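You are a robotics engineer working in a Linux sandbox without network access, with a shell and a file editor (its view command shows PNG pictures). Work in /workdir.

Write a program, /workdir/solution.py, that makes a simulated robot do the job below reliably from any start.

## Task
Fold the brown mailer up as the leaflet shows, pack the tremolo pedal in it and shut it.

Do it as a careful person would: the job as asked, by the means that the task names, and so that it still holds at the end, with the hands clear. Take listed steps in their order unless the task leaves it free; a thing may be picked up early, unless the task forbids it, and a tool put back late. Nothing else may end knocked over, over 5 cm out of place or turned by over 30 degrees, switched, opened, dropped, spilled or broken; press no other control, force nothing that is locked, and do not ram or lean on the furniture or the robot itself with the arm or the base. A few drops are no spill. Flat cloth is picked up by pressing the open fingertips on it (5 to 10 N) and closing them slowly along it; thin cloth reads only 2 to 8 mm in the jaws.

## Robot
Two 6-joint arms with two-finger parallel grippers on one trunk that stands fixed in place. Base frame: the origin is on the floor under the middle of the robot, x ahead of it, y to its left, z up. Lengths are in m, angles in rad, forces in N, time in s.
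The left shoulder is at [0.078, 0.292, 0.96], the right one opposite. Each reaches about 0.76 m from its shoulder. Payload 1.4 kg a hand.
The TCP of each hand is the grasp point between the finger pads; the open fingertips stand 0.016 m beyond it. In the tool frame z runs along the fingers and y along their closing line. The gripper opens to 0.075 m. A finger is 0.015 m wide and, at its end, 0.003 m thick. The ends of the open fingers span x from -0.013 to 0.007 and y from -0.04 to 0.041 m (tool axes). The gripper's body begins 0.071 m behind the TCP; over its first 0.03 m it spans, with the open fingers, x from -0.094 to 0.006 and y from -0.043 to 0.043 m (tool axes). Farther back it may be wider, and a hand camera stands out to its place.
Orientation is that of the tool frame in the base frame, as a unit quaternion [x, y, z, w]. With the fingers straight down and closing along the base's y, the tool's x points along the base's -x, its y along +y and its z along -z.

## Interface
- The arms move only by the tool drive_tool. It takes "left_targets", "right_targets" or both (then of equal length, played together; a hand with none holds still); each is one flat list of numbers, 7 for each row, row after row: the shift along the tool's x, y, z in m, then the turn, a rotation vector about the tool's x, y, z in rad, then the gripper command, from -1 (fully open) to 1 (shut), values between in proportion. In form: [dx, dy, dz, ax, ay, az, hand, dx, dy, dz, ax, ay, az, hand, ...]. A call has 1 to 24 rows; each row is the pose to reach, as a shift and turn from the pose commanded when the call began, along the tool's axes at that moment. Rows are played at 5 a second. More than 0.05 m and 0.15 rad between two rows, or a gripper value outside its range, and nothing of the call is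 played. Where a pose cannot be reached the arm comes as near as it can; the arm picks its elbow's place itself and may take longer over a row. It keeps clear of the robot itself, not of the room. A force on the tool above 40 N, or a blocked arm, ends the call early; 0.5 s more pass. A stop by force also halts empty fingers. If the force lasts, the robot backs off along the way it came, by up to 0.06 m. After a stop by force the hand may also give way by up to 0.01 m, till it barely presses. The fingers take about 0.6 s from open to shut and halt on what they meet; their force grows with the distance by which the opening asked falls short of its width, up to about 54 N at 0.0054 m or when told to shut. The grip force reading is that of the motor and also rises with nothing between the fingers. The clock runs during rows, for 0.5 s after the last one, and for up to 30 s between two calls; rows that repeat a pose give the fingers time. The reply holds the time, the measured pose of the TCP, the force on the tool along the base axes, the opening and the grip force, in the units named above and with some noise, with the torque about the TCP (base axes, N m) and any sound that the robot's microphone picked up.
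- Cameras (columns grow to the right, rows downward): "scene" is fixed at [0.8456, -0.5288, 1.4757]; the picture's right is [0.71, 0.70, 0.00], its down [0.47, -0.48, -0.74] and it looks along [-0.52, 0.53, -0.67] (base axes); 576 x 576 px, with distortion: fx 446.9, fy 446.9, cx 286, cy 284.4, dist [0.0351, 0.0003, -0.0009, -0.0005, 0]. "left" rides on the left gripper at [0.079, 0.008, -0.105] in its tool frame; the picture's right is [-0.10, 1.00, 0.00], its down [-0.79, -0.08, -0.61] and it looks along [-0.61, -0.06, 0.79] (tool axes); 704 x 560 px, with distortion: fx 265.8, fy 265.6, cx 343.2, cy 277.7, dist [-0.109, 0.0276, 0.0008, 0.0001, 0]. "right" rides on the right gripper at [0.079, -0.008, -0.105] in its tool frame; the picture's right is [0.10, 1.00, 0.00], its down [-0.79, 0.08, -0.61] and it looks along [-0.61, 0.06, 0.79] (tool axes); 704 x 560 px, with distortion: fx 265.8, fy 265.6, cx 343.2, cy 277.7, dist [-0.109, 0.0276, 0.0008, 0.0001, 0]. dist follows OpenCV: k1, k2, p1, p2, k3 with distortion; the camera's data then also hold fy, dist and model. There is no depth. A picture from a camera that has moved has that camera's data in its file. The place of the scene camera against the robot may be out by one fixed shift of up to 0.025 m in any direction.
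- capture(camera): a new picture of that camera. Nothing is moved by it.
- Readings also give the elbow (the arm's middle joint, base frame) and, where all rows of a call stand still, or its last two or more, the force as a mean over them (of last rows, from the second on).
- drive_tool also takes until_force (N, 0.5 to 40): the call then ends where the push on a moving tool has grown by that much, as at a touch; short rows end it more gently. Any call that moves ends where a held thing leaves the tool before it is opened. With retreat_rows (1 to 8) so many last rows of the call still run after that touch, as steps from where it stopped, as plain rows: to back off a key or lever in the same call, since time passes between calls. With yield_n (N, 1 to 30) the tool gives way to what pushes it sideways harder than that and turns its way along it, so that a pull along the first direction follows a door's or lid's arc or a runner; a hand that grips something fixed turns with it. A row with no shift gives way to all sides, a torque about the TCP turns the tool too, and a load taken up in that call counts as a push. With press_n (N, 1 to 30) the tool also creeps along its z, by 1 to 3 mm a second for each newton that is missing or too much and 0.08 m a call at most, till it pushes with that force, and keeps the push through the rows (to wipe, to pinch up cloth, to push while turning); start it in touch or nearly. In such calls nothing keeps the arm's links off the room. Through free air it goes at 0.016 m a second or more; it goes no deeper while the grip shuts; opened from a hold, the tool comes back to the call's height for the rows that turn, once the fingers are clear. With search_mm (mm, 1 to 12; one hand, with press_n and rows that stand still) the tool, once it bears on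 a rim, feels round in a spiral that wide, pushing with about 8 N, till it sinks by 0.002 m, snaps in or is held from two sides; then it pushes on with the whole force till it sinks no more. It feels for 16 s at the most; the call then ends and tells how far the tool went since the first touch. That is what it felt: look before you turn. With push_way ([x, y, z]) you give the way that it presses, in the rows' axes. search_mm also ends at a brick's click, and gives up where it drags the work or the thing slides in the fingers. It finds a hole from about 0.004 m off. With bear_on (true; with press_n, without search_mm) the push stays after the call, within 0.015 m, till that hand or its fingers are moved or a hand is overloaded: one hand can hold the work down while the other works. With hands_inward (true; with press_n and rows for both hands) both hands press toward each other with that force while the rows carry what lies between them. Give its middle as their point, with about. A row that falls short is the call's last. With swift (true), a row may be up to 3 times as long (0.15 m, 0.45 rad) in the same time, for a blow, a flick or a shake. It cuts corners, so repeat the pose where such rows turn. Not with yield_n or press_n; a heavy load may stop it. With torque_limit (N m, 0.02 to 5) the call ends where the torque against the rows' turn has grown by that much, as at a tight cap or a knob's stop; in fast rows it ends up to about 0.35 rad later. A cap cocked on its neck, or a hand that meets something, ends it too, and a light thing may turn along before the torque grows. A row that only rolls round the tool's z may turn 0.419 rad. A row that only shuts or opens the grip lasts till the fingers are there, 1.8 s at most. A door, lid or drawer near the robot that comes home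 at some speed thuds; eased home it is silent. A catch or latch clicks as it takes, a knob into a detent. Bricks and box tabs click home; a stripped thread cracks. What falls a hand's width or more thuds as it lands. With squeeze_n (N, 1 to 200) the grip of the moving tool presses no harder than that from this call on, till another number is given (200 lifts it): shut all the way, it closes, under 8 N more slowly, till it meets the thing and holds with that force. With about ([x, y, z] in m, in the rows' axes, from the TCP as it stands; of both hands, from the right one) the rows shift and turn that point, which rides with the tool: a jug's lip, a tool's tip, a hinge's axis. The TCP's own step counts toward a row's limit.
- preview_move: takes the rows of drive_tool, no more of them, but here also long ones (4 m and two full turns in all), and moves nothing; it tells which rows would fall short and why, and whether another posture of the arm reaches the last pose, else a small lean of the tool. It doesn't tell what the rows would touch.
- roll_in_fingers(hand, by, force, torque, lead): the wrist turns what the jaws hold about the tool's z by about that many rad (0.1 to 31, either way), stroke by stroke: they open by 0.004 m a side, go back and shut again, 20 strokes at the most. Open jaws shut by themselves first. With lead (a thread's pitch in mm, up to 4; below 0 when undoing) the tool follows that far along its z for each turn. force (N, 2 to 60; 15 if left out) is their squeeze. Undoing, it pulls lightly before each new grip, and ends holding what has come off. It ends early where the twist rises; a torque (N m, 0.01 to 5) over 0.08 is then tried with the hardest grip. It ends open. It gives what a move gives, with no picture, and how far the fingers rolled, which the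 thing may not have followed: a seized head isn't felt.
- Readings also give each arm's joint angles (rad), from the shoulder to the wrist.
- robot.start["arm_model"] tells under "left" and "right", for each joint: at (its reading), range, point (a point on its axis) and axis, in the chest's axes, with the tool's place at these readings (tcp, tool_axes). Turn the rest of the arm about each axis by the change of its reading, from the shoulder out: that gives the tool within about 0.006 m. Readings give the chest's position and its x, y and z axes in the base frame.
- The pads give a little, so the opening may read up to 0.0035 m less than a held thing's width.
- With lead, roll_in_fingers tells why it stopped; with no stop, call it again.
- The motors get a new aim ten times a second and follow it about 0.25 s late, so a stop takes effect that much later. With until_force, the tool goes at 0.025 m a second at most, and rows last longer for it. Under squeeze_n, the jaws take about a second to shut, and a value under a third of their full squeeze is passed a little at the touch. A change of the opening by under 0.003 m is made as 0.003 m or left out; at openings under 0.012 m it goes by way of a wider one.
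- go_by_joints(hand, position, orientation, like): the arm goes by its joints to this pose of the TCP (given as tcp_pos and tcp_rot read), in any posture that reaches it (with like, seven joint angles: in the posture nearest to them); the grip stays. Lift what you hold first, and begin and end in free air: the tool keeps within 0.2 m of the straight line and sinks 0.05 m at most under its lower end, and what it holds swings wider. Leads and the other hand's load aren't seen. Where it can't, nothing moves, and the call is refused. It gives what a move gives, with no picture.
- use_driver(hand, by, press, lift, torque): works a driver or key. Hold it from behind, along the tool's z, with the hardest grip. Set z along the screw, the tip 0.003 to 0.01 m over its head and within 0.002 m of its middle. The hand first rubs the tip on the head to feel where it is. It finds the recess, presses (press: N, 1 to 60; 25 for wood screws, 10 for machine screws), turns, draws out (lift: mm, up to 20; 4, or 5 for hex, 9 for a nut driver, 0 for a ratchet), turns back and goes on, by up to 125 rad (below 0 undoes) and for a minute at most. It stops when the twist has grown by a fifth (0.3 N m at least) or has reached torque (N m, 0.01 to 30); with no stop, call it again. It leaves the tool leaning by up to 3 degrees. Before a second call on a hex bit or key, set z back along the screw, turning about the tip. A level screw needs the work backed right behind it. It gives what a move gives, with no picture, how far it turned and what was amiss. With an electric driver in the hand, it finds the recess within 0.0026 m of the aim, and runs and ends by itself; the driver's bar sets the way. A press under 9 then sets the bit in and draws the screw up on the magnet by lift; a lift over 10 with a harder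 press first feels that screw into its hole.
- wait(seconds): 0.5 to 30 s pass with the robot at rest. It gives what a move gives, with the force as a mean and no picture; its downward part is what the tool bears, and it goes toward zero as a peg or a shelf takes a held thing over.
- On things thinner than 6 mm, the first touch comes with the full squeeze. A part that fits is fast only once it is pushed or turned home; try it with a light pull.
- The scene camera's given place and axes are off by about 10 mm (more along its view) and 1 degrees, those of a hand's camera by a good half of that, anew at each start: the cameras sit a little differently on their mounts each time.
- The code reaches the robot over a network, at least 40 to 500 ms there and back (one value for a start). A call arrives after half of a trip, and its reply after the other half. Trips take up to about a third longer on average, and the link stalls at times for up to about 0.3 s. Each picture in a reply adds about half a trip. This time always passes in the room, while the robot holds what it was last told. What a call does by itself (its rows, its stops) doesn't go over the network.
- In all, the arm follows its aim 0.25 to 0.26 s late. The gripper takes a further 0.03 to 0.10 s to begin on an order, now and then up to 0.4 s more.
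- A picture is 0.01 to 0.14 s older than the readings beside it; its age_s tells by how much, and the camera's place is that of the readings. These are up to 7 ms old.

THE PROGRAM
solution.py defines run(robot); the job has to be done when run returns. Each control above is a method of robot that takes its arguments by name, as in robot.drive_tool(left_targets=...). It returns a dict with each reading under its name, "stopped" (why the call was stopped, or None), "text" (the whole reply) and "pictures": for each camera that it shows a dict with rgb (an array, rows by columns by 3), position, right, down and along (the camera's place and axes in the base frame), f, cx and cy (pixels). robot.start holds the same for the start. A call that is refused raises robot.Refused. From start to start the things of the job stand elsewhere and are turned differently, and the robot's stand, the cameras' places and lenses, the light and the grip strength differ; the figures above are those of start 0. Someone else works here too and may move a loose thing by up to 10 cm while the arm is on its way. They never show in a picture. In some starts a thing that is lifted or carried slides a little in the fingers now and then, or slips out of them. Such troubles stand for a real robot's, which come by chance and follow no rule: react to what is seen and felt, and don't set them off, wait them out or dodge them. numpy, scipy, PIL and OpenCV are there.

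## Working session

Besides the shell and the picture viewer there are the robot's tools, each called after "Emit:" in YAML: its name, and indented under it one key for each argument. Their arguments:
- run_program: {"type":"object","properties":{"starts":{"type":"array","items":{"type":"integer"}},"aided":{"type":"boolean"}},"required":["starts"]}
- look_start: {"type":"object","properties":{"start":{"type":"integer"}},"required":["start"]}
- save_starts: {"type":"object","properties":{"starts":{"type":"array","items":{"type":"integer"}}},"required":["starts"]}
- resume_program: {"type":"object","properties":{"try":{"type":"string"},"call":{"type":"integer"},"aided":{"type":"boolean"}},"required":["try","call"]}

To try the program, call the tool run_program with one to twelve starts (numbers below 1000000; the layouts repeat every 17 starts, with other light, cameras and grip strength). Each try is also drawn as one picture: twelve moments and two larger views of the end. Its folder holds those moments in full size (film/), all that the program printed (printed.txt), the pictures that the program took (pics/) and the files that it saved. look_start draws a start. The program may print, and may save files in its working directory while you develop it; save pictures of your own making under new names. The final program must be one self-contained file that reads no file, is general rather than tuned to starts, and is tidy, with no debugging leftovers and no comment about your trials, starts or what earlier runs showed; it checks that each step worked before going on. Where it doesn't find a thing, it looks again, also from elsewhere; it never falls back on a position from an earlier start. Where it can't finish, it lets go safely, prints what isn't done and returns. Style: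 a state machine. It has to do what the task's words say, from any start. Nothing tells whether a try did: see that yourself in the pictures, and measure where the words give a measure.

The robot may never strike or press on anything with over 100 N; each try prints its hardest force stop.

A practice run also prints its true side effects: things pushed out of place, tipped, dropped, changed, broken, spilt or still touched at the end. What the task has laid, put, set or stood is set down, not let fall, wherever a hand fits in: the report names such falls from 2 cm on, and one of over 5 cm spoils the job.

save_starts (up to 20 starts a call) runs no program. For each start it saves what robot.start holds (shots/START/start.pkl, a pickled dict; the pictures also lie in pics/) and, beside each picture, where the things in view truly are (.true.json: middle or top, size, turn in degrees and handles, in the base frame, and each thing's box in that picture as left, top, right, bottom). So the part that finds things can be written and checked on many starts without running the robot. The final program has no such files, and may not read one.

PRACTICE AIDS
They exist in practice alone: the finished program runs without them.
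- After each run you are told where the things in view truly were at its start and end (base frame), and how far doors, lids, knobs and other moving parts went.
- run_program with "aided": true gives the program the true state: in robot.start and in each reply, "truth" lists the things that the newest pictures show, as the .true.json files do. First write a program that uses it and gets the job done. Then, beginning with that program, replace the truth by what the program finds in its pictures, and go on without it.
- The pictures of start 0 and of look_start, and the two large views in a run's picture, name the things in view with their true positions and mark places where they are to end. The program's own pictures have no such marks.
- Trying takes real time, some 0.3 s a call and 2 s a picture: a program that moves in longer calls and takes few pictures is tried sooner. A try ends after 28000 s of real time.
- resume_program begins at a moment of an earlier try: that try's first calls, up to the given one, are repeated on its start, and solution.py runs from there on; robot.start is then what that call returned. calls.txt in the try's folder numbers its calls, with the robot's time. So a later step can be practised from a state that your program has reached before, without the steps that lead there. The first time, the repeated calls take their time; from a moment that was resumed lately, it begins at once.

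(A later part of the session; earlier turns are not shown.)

```bash
cd /workdir; cat dev/src/b_sight.py dev/src/b_teyes.py
```

```text
# ---------------------------------------------------------------- pictures

CARD_WARMTH, PEDAL_WARMTH = 0.47, 0.75       # log(red / blue) over that of the table


class Picture:
    """A picture reduced to the warmth of its colours, blank where it is dark or shows the robot."""

    def __init__(self, data, place, play, robot_parts):
        self.data, self.place = data, place
        self.play = np.repeat([play[0], np.radians(play[1])], 3)        # how far the camera may be off
        rgb = cv2.GaussianBlur(data["rgb"].astype(np.float32), (0, 0), 0.7) + 4
        hidden = np.zeros(rgb.shape[:2], np.uint8)
        for part in robot_parts:
            if apply(inverse(place), part)[:, 2].min() > 15:
                hull = cv2.convexHull(self.project(part).astype(np.int32))
                cv2.fillConvexPoly(hidden, hull, 1)
                cv2.polylines(hidden, [hull], True, 1, 7)
        warmth, light = np.log(rgb[..., 0] / rgb[..., 2]), rgb.mean(2)
        self.known = (hidden == 0) & (light > 0.27 * np.percentile(light, 90))
        values = warmth[self.known] if self.known.any() else np.zeros(1)
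        self.warmth = warmth - np.median(values[values < np.percentile(values, 8) + 0.07])
        self.maps = {}

    def project(self, points, place=None):
        p = apply(inverse(self.place if place is None else place), points)
        x, y = np.moveaxis(np.clip(p[..., :2] / np.maximum(p[..., 2:], 1e-3), -2.6, 2.6), -1, 0)
        k1, k2, p1, p2, k3 = self.data["dist"]
        r2 = x * x + y * y
        gain = 1 + r2 * (k1 + r2 * (k2 + r2 * k3))
        return np.stack([self.data["f"] * (x * gain + 2 * p1 * x * y + p2 * (r2 + 2 * x * x)) + self.data["cx"],
                         self.data["fy"] * (y * gain + p1 * (r2 + 2 * y * y) + 2 * p2 * x * y) + self.data["cy"]], -1)

    def likeness(self, thing):
        """1 where a pixel has the thing's colour, -1 where it has not, 0 where that can't be told."""
        if thing not in self.maps:
            self.maps[thing] = (np.clip(thing.colour(self.warmth), -1, 1) * self.known).astype(np.float32)
        return self.maps[thing]

    def sample(self, thing, pixels):
        return map_coordinates(self.likeness(thing), [pixels[..., 1], pixels[..., 0]], order=1)


def camera_place(data):
    return pose(np.array(data["position"]) * 1000,
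                nearest_rotation(np.array([data["right"], data["down"], data["along"]], float).T))


# ---------------------------------------------------------------- finding things by their outlines

class Thing:
    """Flat faces on the table. A state is a dict with x, y, turn and the angles of its creases."""

    def __init__(self, outlines, thickness, face_poses, colour):
        self.face_poses, self.colour = face_poses, colour
        self.faces, self.spans, first = {}, [], 0
        for key, outline in outlines.items():
            rim = []
            for corner, side in zip(outline, np.roll(outline, -1, 0) - outline):
                length = np.linalg.norm(side)
                count = int(length / 5) + 1
                rim += [[(*corner + side * t / count, thickness / 2), (*side / length, 0), (0, 0, thickness / 2)]
                        for t in range(count)]
            self.faces[key] = np.array(rim)
            self.spans.append(slice(first, first + len(rim)))
            first += len(rim)

    def rim(self, state):
        """Points round all faces in the base frame, the way along at each, and half the thickness across."""
        T = state_pose(state)
        poses = self.face_poses(state)
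        rims = []
        for key, rim in self.faces.items():
            P = T @ poses[key]
            rims.append(rim @ P[:3, :3].T + [P[:3, 3], (0, 0, 0), (0, 0, 0)])
        return np.concatenate(rims).transpose(1, 0, 2)

    def cover(self, picture, rims, place=None):
        """The pixels that faces with these rims cover."""
        mask = np.zeros(picture.known.shape, np.uint8)
        for rim in rims:
            pixels = np.round(picture.project(rim, place) * 8).astype(np.int32)
            for span in self.spans:
                cv2.fillPoly(mask, [pixels[span]], 1, shift=3)
        return mask


def state_pose(state):
    return flat_pose(state["x"], state["y"], state["turn"])


def pose_state(T):
    return {"x": T[0, 3], "y": T[1, 3], "turn": heading(T)}


def block(size):
    """A block with the pedal's colour, its length along y."""
    outlines, poses = {}, {}
    for axis, R in enumerate((ry(90), rx(90), np.eye(3))):
        for sign in (-1, 1):
            outlines[axis, sign] = np.array([(1, 1), (-1, 1), (-1, -1), (1, -1)]) * np.abs(R.T @ size)[:2] / 2
            poses[axis, sign] = pose(np.array(size) / 2 * (sign * np.eye(3)[axis] + [0, 0, 1]), R)
    return Thing(outlines, 0, lambda state: poses, lambda warmth: (warmth - PEDAL_WARMTH) / 0.25)


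MAILER = Thing({key: panel.outline for key, panel in PANELS.items()}, CARD, panel_poses,
               lambda warmth: (2 * warmth / CARD_WARMTH - 1) * (warmth < PEDAL_WARMTH))
PEDAL = block((42, 92, 31))


def merit_of(pictures, thing, sample):
    """A measure of how much of the thing's colour a state covers, less what else it covers; at most about 1 a picture."""
    def covers(state):
        points = thing.rim(state)[:1]
        return [thing.cover(picture, points) > 0 for picture in pictures]

    areas = [500.0 + cover.sum() for cover in covers(sample)]
    return lambda state: sum(picture.likeness(thing)[cover].sum() / area
                             for picture, cover, area in zip(pictures, covers(state), areas))


def climb(merit, state, spread):
    """Change the state, by steps that begin as large as spread, till its merit grows no more."""
    best = merit(state)
    for scale in (1, 1, 0.5, 0.5, 0.25):
        for key, step in spread.items():
            for sign in (1, -1):
                for _ in range(3):
                    trial = {**state, key: state[key] + sign * scale * step}
                    score = merit(trial)
                    if score < best + 2e-4:
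                        break
                    state, best = trial, score
    return state


def sweep(pictures, thing, state, reach, turns):
    """Likely states within reach of the given one, the best first."""
    points = thing.rim({**state, "x": 0, "y": 0, "turn": 0})[0] - [0, 0, TABLE_Z]
    points = np.concatenate([(0.7 * points[span] + 0.3 * points[span].mean(0))[::6] for span in thing.spans])
    steps = np.arange(-reach, reach + 1, 15)
    places = np.array([(state["x"] + a, state["y"] + b, TABLE_Z) for a in steps for b in steps])
    found = []
    for turn in state["turn"] + np.array(turns):
        cloud = places[:, None] + points @ rz(turn).T
        scores = sum(picture.sample(thing, picture.project(cloud)).mean(1) for picture in pictures)
        x, y, _ = places[scores.argmax()]
        found.append((scores.max(), {**state, "x": x, "y": y, "turn": turn}))
    return [state for _, state in sorted(found, key=lambda item: -item[0])]


def match_edges(picture, place, thing, rim, reach):
    """Pair points of the thing's silhouette with the nearest edges in the picture."""
    points, along, across = rim
    cover = thing.cover(picture, (points + across, points - across), place)
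    middle = picture.project(points, place)
    normals = (picture.project(points + along, place) - middle)[:, ::-1] * [1, -1]
    normals /= np.linalg.norm(normals, axis=1)[:, None] + 1e-12
    sides = np.sign(np.sum((picture.project(points + across, place) - middle) * normals, 1))
    index, sides, normals = np.tile(np.arange(len(points)), 2), np.r_[sides, -sides][:, None], np.r_[normals, -normals]
    pixels = picture.project(points[index] + sides * across[index], place)

    def beside(offsets):
        return pixels[:, None] + np.array(offsets)[:, None] * normals[:, None]

    probes = beside([-2, 2, 4])
    covered = map_coordinates(cover, [probes[..., 1], probes[..., 0]], order=0, cval=1)
    keep = (covered == [1, 0, 0]).all(1)
    index, sides, normals, pixels = index[keep], sides[keep], normals[keep], pixels[keep]
    offsets = np.arange(-reach - 2, reach + 2.6, 0.5)
    values = picture.sample(thing, beside(offsets))
    before, after, offsets = values[:, 4:-5], values[:, 5:-4], offsets[4:-5]
    edges = (before > 0) & (after <= 0) & (values[:, :-9] > 0.3) & (values[:, 9:] < -0.3)
    offsets = np.where(edges, offsets + 0.5 * before / np.maximum(before - after, 1e-6), np.inf)
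    offsets = offsets[np.arange(len(offsets)), np.abs(offsets).argmin(1)]
    hit = np.isfinite(offsets)
    missed = ~hit & (np.abs(picture.sample(thing, beside([-3, 3]))) > 0.5).all(1)
    return index[hit], sides[hit], normals[hit], pixels[hit] + offsets[hit, None] * normals[hit], missed.sum()


def nudged(place, change):
    return place @ pose(change[:3], rotation(change[3:]))


@dataclass
class Sighting:
    state: dict
    places: list            # of the cameras
    covariance: np.ndarray  # of the free parts of the state, then of those places
    hits: int               # points of the silhouette that lie on an edge
    share: float            # their share among those that could be told

    def good(self, hits=60, share=0.7):
        return self.hits >= hits and self.share >= share


def fit(pictures, thing, state, spread):
    """Lay the silhouette on the edges, by changing what spread names and the places of the cameras."""
    scales = np.concatenate([list(spread.values()), *[picture.play for picture in pictures]])

    def unpack(x):
        x = x * scales
        return ({**state, **{key: state.get(key, 0) + change for key, change in zip(spread, x)}},
                [nudged(picture.place, change) for picture, change in zip(pictures, x[len(spread):].reshape(-1, 6))])

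    def gaps(x):
        trial, places = unpack(x)
        points, _, across = thing.rim(trial)
        return np.concatenate([np.sum((picture.project(points[index] + sides * across[index], place) - edges) * normals, 1)
                               for picture, place, (index, sides, normals, edges, _) in zip(pictures, places, matches)])

    x = np.zeros(len(scales))
    for reach in (16, 12, 8, 5, 4, 3, 3):
        trial, places = unpack(x)
        matches = [match_edges(picture, place, thing, thing.rim(trial), reach) for picture, place in zip(pictures, places)]
        gap = gaps(x)
        J = np.array([(gaps(x + change) - gap) / 1e-3 for change in np.eye(len(x)) * 1e-3]).T
        change = np.zeros(len(x))
        for _ in range(6):
            weights = 2.5 / reach ** 2 / (1 + ((gap + J @ change) / (0.3 * reach)) ** 2)
            information = J.T @ (J * weights[:, None]) + np.eye(len(x))
            change = -np.linalg.solve(information, J.T @ (weights * gap) + x)
        x += change
    hits = int(np.sum(np.abs(gaps(x)) < 2))
    return Sighting(*unpack(x), np.linalg.inv(information) * np.outer(scales, scales), hits,
                    hits / (1 + len(gap) + sum(match[-1] for match in matches)))
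# ---------------------------------------------------------------- keeping track of the mailer and the pedal

TABLE = flat_pose(0, 0, 0)
FLAT_PLACE = flat_pose(385, 60, 10)     # where both hands reach all parts of the flat blank
VIEWS = [((0, -170, 130), tilt(15)), ((-10, -135, 95), tilt(52)), ((-50, -135, 100), tilt(30, -32, 20)),
         ((-50, -130, 100), tilt(5, -25, 70)), ((-30, -135, 95), tilt(38, -10, 100, -15)),
         ((-20, -140, 110), tilt(42, 0, 145, -40)), ((50, -135, 115), tilt(12, -5, 130)),
         ((20, -135, 120), tilt(10, 0, 80)), ((30, -140, 110), tilt(35, 8, 25))]
PEDAL_VIEWS = [(500, -140, 190), (430, -230, 170), (520, -230, 190), (450, -60, 240)]
PLACE_SPREAD = {"x": 8, "y": 8, "turn": 3}


def gap(A, B):
    """How far two frames on the table are apart, in mm and in degrees."""
    T = inverse(A) @ B
    return np.hypot(*T[:2, 3]), abs(heading(T))


def best_of(sightings):
    return max(sightings, key=lambda sighting: sighting.hits * sighting.share)


class Eyes(Body):
    """Calibrates arms and cameras on the flat blank, and keeps track of the mailer and the pedal."""

    def __init__(self, robot):
        super().__init__(robot)
        self.scene_place = camera_place(robot.start["pictures"]["scene"])
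        self.given = [arm.mount for arm in self.arms.values()] + [self.scene_place]
        self.mailer = {**pose_state(FLAT_PLACE), **dict.fromkeys(CREASES, 0.0)}
        self.locked = set()
        self.pedal = {"x": 540, "y": -100, "turn": 0}

    def picture(self, arm=None, play=(1.0, 0.25)):
        """A picture by that hand's camera, or else by the scene camera."""
        name = arm.name if arm else "scene"
        data = self.call("capture", camera=name)["pictures"][name]
        return Picture(data, arm.true_tool(arm.q) @ arm.mount if arm else self.scene_place, play,
                       [part for each in self.arms.values() for part in each.parts()])

    def register(self, picture, state):
        """Find the flat blank in one picture, and the camera's place against it."""
        def refine(guess):
            guess = climb(merit_of([picture], MAILER, guess), guess, {"x": 16, "y": 16, "turn": 6})
            return fit([picture], MAILER, guess, {})

        sighting = refine(state)
        if not sighting.good(120, 0.8):
            sighting = best_of([sighting, *map(refine, sweep([picture], MAILER, state, 195, range(0, 360, 15))[:4])])
        return sighting if sighting.good(100, 0.75) else None

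    def calibrate(self, views):
        """Look at the flat blank from several poses, and work out how arms and cameras differ from their readings."""
        self.box, self.side = FLAT_PLACE, RIGHT
        flip = np.diag([1, -1, 1])
        seen = []
        for p, R in views:
            self.move([Way(p, R, 0)], [Way(flip @ p, flip @ R @ flip, 0)], step=35, turn=7.5, settle=2)
            for arm in [*self.arms.values(), None][:3 if all(view[0] for view in seen) else 2]:
                sighting = self.register(self.picture(arm, (15, 3)), self.mailer)
                if sighting:
                    self.mailer = sighting.state
                    noise = sighting.covariance + np.diag(np.repeat([0.6, 0.003], 3) ** 2)
                    seen.append((arm, arm and arm.q, inverse(state_pose(sighting.state)) @ sighting.places[0],
                                 np.linalg.inv(np.linalg.cholesky(noise))))
        if min(sum(view[0] is arm for view in seen) for arm in self.arms.values()) < 0.6 * len(views):
            raise Hitch("the flat mailer was not seen well enough")
        self.adjust(seen)

    def adjust(self, seen):
        """Fit the corrections of arms and cameras, and the blank's place, to these views of it."""
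        arm_scales = np.r_[[0.04] * 6, 0, 0.001, 0.003, 0.005, 0.005, 0.002, 3, 3, 3, 6, 6, 12, 0.01, 0.01, 0.01]
        scales = np.r_[arm_scales, arm_scales, 15, 15, 20, 0.02, 0.02, 0.02, 200, 200, 50]
        start, loads = self.mailer, [arm and arm.weight_torques(q) for arm, q, _, _ in seen]

        def misfits(x):
            x = x * scales
            for arm, mount, own in zip(self.arms.values(), self.given, x[:42].reshape(2, -1)):
                arm.offset, arm.sag, arm.stand, arm.mount = own[:6], own[6:12], pose(own[12:15]), nudged(mount, own[15:])
            self.scene_place = nudged(self.given[2], x[42:48])
            self.mailer = {**start, **{key: start[key] + change for key, change in zip(PLACE_SPREAD, x[48:])}}
            result = []
            for (arm, q, place, weight), load in zip(seen, loads):
                camera = arm.true_tool(q, load) @ arm.mount if arm else self.scene_place
                T = inverse(state_pose(self.mailer) @ place) @ camera
                result.append(weight @ np.r_[T[:3, 3], rotation_vector(T[:3, :3])])
            return np.array(result)

        def softened(x):
            misfit = misfits(x)
            return np.r_[(misfit / (1 + np.sum(misfit ** 2, 1, keepdims=True) / 20) ** 0.25).ravel(), x]

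        misfit = np.linalg.norm(misfits(least_squares(softened, np.zeros(len(scales)), max_nfev=6).x), axis=1)
        for arm in self.arms.values():
            arm.stay()
        self.box = state_pose(self.mailer)
        if np.mean(misfit > 7) > 0.12:
            raise Hitch("the views of the mailer don't agree")

    def look(self, expected=None):
        """Measure the mailer's place and creases. Those in expected have been worked on, and should now stand so."""
        expected = expected or {}
        before = {**self.mailer, **pose_state(self.box)}
        guesses = [{**before, **{key: before[key] + part * (angle - before[key]) for key, angle in expected.items()}}
                   for part in ((1, 0.5, 0) if expected else (1,))]

        def measure(guesses):
            merit = merit_of(pictures, MAILER, guesses[0])
            states = [climb(merit, guess, {**PLACE_SPREAD, **dict.fromkeys(expected, 12)}) for guess in guesses]
            state = max(states, key=lambda state: merit(state) + 0.008 * (state is states[0]))
            return fit(pictures, MAILER, state, {**PLACE_SPREAD, **{key: 8 if key in expected else 2.5
                                                                    for key in CREASES if key not in self.locked}})

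        free = [arm for arm in self.arms.values() if not arm.row.force.any()]
        pictures = [self.picture(arm) for arm in [*free, None][:2]]
        sighting = measure(guesses)
        if not sighting.good(100, 0.8):
            pictures += [self.picture()] if len(free) == 2 else []
            sighting = measure(guesses + [state for guess in guesses
                                          for state in sweep(pictures, MAILER, guess, 135, range(-90, 91, 15))[:2]])
        if not sighting.good(80, 0.6):
            raise Hitch("the mailer was not found")
        self.mailer, self.box = sighting.state, state_pose(sighting.state)

    def spot_pedal(self):
        """A picture by the right hand's camera if it shows the pedal on the table, whose place is then noted."""
        pictures = [self.picture(self.arms[RIGHT], (2.0, 0.4))]
        merit = merit_of(pictures, PEDAL, self.pedal)
        sightings = [fit(pictures, PEDAL, climb(merit, guess, {"x": 8, "y": 8, "turn": 10}), PLACE_SPREAD)
                     for guess in (self.pedal, *sweep(pictures, PEDAL, self.pedal, 240, range(0, 180, 20))[:4])]
        states = [sighting.state for sighting in sightings
                  if sighting.good(40, 0.5) and merit_of(pictures, PEDAL, sighting.state)(sighting.state) > 0.2]
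        if states:
            self.pedal = max(states, key=merit)
            return pictures[0]

    def find_pedal(self):
        """Look for the pedal from one place after another; gives the picture that shows it."""
        self.box, self.side = TABLE, RIGHT
        for p in PEDAL_VIEWS:
            self.move([Way(p, tilt(5, -15), 0)], settle=1)
            picture = self.spot_pedal()
            if picture:
                return picture
        raise Hitch("the pedal was not found")
```

```bash
cd /workdir; cat dev/src/c_handling.py dev/src/e_job.py
```

```text
# ---------------------------------------------------------------- moving the pedal and the flat blank

GRIP = np.array([0, 0, 19])     # of the fingertips, in the pedal's frame
PACKING_LEANS = (32, 40, 22, 12)


def slant(R):
    """The way up and back along the fingers, for each mm of height."""
    return np.r_[-R[:2, 2] / max(-R[2, 2], 0.95), 1]


def in_the_way(pedal):
    """Whether the pedal lies where the mailer is folded."""
    corners = apply(state_pose(pedal), [(x, y, 0) for x in (-22, 22) for y in (-47, 47)])
    return corners[:, 0].min() < 555 or corners[:, 1].max() > -90


class Handling(Eyes):
    """Takes and sets down the pedal, and slides the flat blank."""

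    def __init__(self, robot):
        super().__init__(robot)
        self.taken_from = None      # the pedal's frame and the hand's lean in it, while it is held

    def rest(self):
        """Take the free hands to the sides of the mailer."""
        self.box = state_pose(self.mailer)
        hold = [] if self.hold.row.force.any() else [Way([0, 175, 115], tilt(-12))]
        self.move([Way([0, -175, 115], tilt(12))], hold, settle=1)

    def choose_grasp(self):
        """The pedal's frame, either way round, with the hand's lean along it and across it that suits the arm best."""
        def merit(grasp):
            frame, along, across = grasp
            R = tilt(along, across, 90)
            room = min(self.arms[RIGHT].room_at(frame @ pose(GRIP + height * slant(R), R)) for height in (0, 70))
            return min(room, 12) - 0.4 * abs(across) - 0.05 * abs(along - 32) - 3 * (along not in PACKING_LEANS)

        return max(((state_pose(self.pedal) @ pose(R=rz(flip)), along, across) for flip in (0, 180)
                    for along in (*PACKING_LEANS, 48, 0) for across in (0, -10, 10, -18, 18)), key=merit)

    def take_pedal(self):
        """Pick the pedal up by its long sides; tells whether it is held in a way that suits the box."""
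        self.side = RIGHT
        for _ in range(4):
            self.box, along, across = self.choose_grasp()
            R, seen = tilt(along, across, 90), state_pose(self.pedal)
            self.move([Way(GRIP + 70 * slant(R), R, 72)], settle=1)
            if not self.spot_pedal():
                raise Hitch("the pedal is no longer where it was seen")
            if np.all(np.array(gap(seen, state_pose(self.pedal))) < 12):
                break
        else:
            raise Hitch("the pedal does not lie still")
        self.box = state_pose(self.pedal) @ inverse(seen) @ self.box
        self.move([Way(GRIP + 45 * slant(R), R)])
        self.move([Way(GRIP)], step=6, until_force=15)
        self.move([Way(width=0), Way(), Way()])
        self.taken_from = self.box, along
        self.carry([Way(GRIP + [0, 0, 18], force=[0, 0, 1.5])], step=10)
        return along in PACKING_LEANS and not across

    def carry(self, ways, **options):
        self.move(ways, **options)
        if not 38 < self.work.opening < 49:
            self.taken_from = None
            raise Hitch("the pedal is not in the hand")

    def put_pedal(self, frame, along):
        self.box, R = frame, tilt(along, 0, 90)
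        self.carry([Way(GRIP + [0, 0, 18], R)], step=18)
        self.carry([Way(GRIP, force=[0, 0, -1])], step=6, settle=1)
        self.taken_from, self.pedal = None, pose_state(frame)
        self.move([Way(width=68, force=[0, 0, 0]), Way(), Way(), Way(GRIP + 70 * slant(R))], step=15)

    def park_pedal(self, picture):
        """Set the held pedal on bare table beside the work, with its length toward the right shoulder."""
        footprint = [(x, y, 0) for x in range(-45, 46, 10) for y in range(-60, 61, 10)]

        def cost(frame):
            pixels = picture.project(apply(frame, footprint))
            taken = (picture.sample(MAILER, pixels) > -0.5) & (picture.sample(PEDAL, pixels) < 0)
            return 600 * taken.mean() + np.hypot(frame[0, 3] - 620, frame[1, 3] + 175)

        frame = min((flat_pose(x, y, -78) for x in (610, 620, 630) for y in range(-205, -124, 10)), key=cost)
        self.put_pedal(frame, max(self.taken_from[1], 32))

    def slide_blank(self):
        """Press on the flat blank with both hands, and slide it to the place where it is folded."""
        start, end = self.box, FLAT_PLACE
        distance, turn = gap(start, end)
        count = int((distance + 3 * turn) / 14) + 2
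        turn = heading(inverse(start) @ end)
        path = [flat_pose(*(start[:2, 3] + t * (end[:2, 3] - start[:2, 3])), heading(start) + t * turn)
                for t in np.linspace(0, 1, count)]

        def track(point):
            return np.array([apply(inverse(TABLE) @ frame, [*point, CARD]) for frame in path])

        def options(side):
            """Points to press on, with the hand's lean and the room in its joints."""
            for point in ((25, 115), (30, 162), (25, 50), (75, 100), (150, 50)):
                points = track(np.array(point) * [1, side])
                for R in (tilt(-side * 8, 0, -side * 70), tilt(-side * 22, -12, -side * 90)):
                    room = min(self.arms[side].room_at(TABLE @ pose(p, R)) for p in (points[0] + [0, 0, 70], points[count // 2], points[-1]))
                    yield points, R, min(room, (points[:, 0].min() - 220) / 3)

        def merit(pair):
            (right, _, right_room), (left, _, left_room) = pair
            return (min(right_room, left_room, 20) + min((left - right)[:, 1].min() - 180, 0) / 3
                    + np.linalg.norm(left[0] - right[0]) / 100)

        pair = [option[:2] for option in max(product(options(RIGHT), options(LEFT)), key=merit)]
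        self.box, self.side = TABLE, RIGHT
        self.move(*[[Way(points[0] + [0, 0, 45], R, 0)] for points, R in pair])
        self.move(*[[Way(points[0] + [0, 0, 3]), Way(points[0], force=[0, 0, -9])] for points, _ in pair], step=15)
        self.move(*[[Way(b, force=4 * (b - a) / max(np.linalg.norm(b - a), 2) - [0, 0, 9]) for a, b in zip(points, points[1:])]
                    for points, _ in pair], settle=2)
        self.move(*[[Way(force=[0, 0, 0]), Way(points[-1] + [0, 0, 70])] for points, _ in pair], step=15)
        self.mailer.update(pose_state(end))
# ---------------------------------------------------------------- the state machine

class Job(Folding):
    """One method for each state. It does its step, checks the outcome, and raises Hitch if that is wrong."""

    def survey(self):
        self.calibrate(VIEWS[0:1] + VIEWS[3:6:2] + VIEWS[8:])

    def clear_pedal(self):
        picture = self.find_pedal()
        if in_the_way(self.pedal):
            self.take_pedal()
            self.park_pedal(picture)
            self.find_pedal()
            require(not in_the_way(self.pedal), "the pedal still lies in the way")

    def place_blank(self):
        self.box = state_pose(self.mailer)
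        for _ in range(4):
            self.look()
            distance, turn = gap(self.box, FLAT_PLACE)
            if distance < 14 and turn < 4:
                return
            self.slide_blank()
            self.rest()
        raise Hitch("the blank would not slide into place")

    def measure(self):
        self.calibrate(VIEWS)

    def open_way(self):
        wing = "wing", self.side
        if self.mailer[wing] < 15 and self.mailer["back"] < 15:
            self.lift_wing()
            self.look({wing: 27})
            require(self.mailer[wing] > 15, "the wing did not come up")

    def back_wall(self):
        self.raise_back()
        self.rest()
        self.look({"back": 79, ("back ear", LEFT): -15, ("back ear", RIGHT): -15})
        require(self.mailer["back"] > 62, "the back wall did not stay up")

    def start_front_wall(self):
        if self.mailer["front"] < 38:
            self.lift_front()
            self.rest()
            self.look({"front": 56})
            require(self.mailer["front"] > 38, "the front wall did not come up")

    def front_wall(self):
        self.raise_front()
        self.move([Way([-30, -165, 110], tilt(38, 0, 90))], [Way([-30, 150, 110], tilt(-41, 0, -90))], settle=1)
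        self.look({"front": 88, ("front ear", LEFT): -15, ("front ear", RIGHT): -15})
        require(self.mailer["front"] > 74, "the front wall did not stay up")

    def ears(self):
        self.hold_front()
        if self.mailer["wing", self.side] > 12:
            self.flatten_wing()
            self.look({("wing", self.side): -4})
        self.fold_ear(-1)
        self.fold_ear(1)
        self.set_ears()
        ears = ("front ear", self.side), ("back ear", self.side)
        self.look({**dict.fromkeys(ears, 91), "back": self.mailer["back"] - 8 * (not self.locked)})
        require(min(self.mailer[ear] for ear in ears) > 60, "an ear did not stay in")

    def side_up(self):
        outer, top, inner = ((key, self.side) for key in ("outer", "top", "inner"))
        if self.mailer[outer] + self.mailer[top] < 30:
            self.hold_front(22)
            self.raise_side()
            self.look({outer: 35, top: 36, inner: 18})
            require(self.mailer[outer] + self.mailer[top] > 30, "the side did not come up")

    def side_locked(self):
        self.hold_front()
        if self.mailer["back"] < 84:
            self.square_back()
            self.look({"back": 88})
        self.roll_side()
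        rolled = {("outer", self.side): 90, ("top", self.side): 85, ("inner", self.side): 95}
        if not self.clicked:
            self.look(rolled)
            raise Hitch("the side did not click home")
        rolled.update({"front": 90, "back": 89, ("front ear", self.side): 90, ("back ear", self.side): 90})
        self.mailer.update(rolled)
        self.locked.update(rolled)
        self.look()

    def change_hands(self):
        self.hold_front()
        self.drag_box(FOLD_PLACE[LEFT])
        self.release_front()
        self.move([Way([-20, -170, 115], tilt(38, 0, 90))], [Way([-30, 165, 110])], settle=1)
        self.look()

    def free_box(self):
        self.release_front()
        self.rest()
        self.look()

    def pack_pedal(self):
        picture = self.find_pedal()
        if not self.take_pedal():
            self.park_pedal(picture)
            require(self.take_pedal(), "the pedal cannot be taken in a way that suits the box")
        self.lower_pedal()
        self.packed = True
        self.move([Way([-20, -170, 120])], settle=1)
        self.look()

    def wing(self):
        self.hold_front()
        followed = self.fold_wing()
        self.look({("wing", self.side): 90})
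        require(followed and self.mailer["wing", self.side] > 70, "the wing did not stay in")

    def tuck(self):
        self.hold_front()
        self.bend_tuck()

    def lid(self):
        self.fold_tuck()
        self.close_lid()
        self.rest()
        self.call("wait", seconds=2)
        self.look({"lid": 90, "tuck": 90})
        require(self.mailer["lid"] > 85, "the lid did not stay shut")

    def recover(self):
        """Set down what is held, draw both hands out of the mailer, and see how it stands."""
        if self.taken_from and self.arms[RIGHT].opening > 38:
            self.side = RIGHT
            self.put_pedal(*self.taken_from)
        self.taken_from, self.box = None, state_pose(self.mailer)
        for self.side in sorted((LEFT, RIGHT), key=lambda side: self.arms[side].row.force[2], reverse=True):
            T = self.to_box(self.work.row.goal)
            u, v, z = T[:3, 3] - np.clip(90 - T[2, 3], 0, 60) * T[:3, 2]
            self.move([Way(force=[0, 0, 0]), Way(width=max(self.work.row.width, 22 * (self.work.opening > 1))), Way(),
                       Way([u, v, z]), Way([u, min(v, -175), max(z, 115)])], step=15)
        self.rest()
        self.look()


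# Each state: the side that works in it, its method, the state that follows it, and the one after a hitch.
STATES = {
    "survey": (RIGHT, "survey", "clear pedal", "survey"),
    "clear pedal": (RIGHT, "clear_pedal", "place blank", "clear pedal"),
    "place blank": (RIGHT, "place_blank", "measure", "place blank"),
    "measure": (RIGHT, "measure", "open way", "place blank"),
    "open way": (LEFT, "open_way", "back wall", "open way"),
    "back wall": (LEFT, "back_wall", "start front wall", "open way"),
    "start front wall": (RIGHT, "start_front_wall", "front wall", "start front wall"),
    "front wall": (RIGHT, "front_wall", "right ears", "start front wall"),
    "right ears": (RIGHT, "ears", "right side up", "right ears"),
    "right side up": (RIGHT, "side_up", "right side locked", "right side up"),
    "right side locked": (RIGHT, "side_locked", "change hands", "right side up"),
    "change hands": (RIGHT, "change_hands", "left ears", "change hands"),
    "left ears": (LEFT, "ears", "left side up", "left ears"),
    "left side up": (LEFT, "side_up", "left side locked", "left side up"),
    "left side locked": (LEFT, "side_locked", "free box", "left side up"),
    "free box": (LEFT, "free_box", "pack pedal", "free box"),
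    "pack pedal": (RIGHT, "pack_pedal", "left wing", "pack pedal"),
    "left wing": (LEFT, "wing", "free box again", "left wing"),
    "free box again": (LEFT, "free_box", "right wing", "free box again"),
    "right wing": (RIGHT, "wing", "tuck", "right wing"),
    "tuck": (RIGHT, "tuck", "lid", "tuck"),
    "lid": (RIGHT, "lid", None, "tuck"),
}
TRIES = 4


def run(robot):
    job, state, hitches = Job(robot), "survey", Counter()
    while state:
        job.side, method, following, again = STATES[state]
        try:
            getattr(job, method)()
            state = following
        except (Hitch, robot.Refused) as hitch:
            print(f"{state}: {hitch}")
            hitches[state] += 1
            with suppress(Hitch, robot.Refused):
                job.recover()
            if hitches[state] == TRIES:
                print("Not done:", ", ".join(list(STATES)[list(STATES).index(state):]))
                return
            state = again
    print("The mailer is folded, packed and shut.")
```

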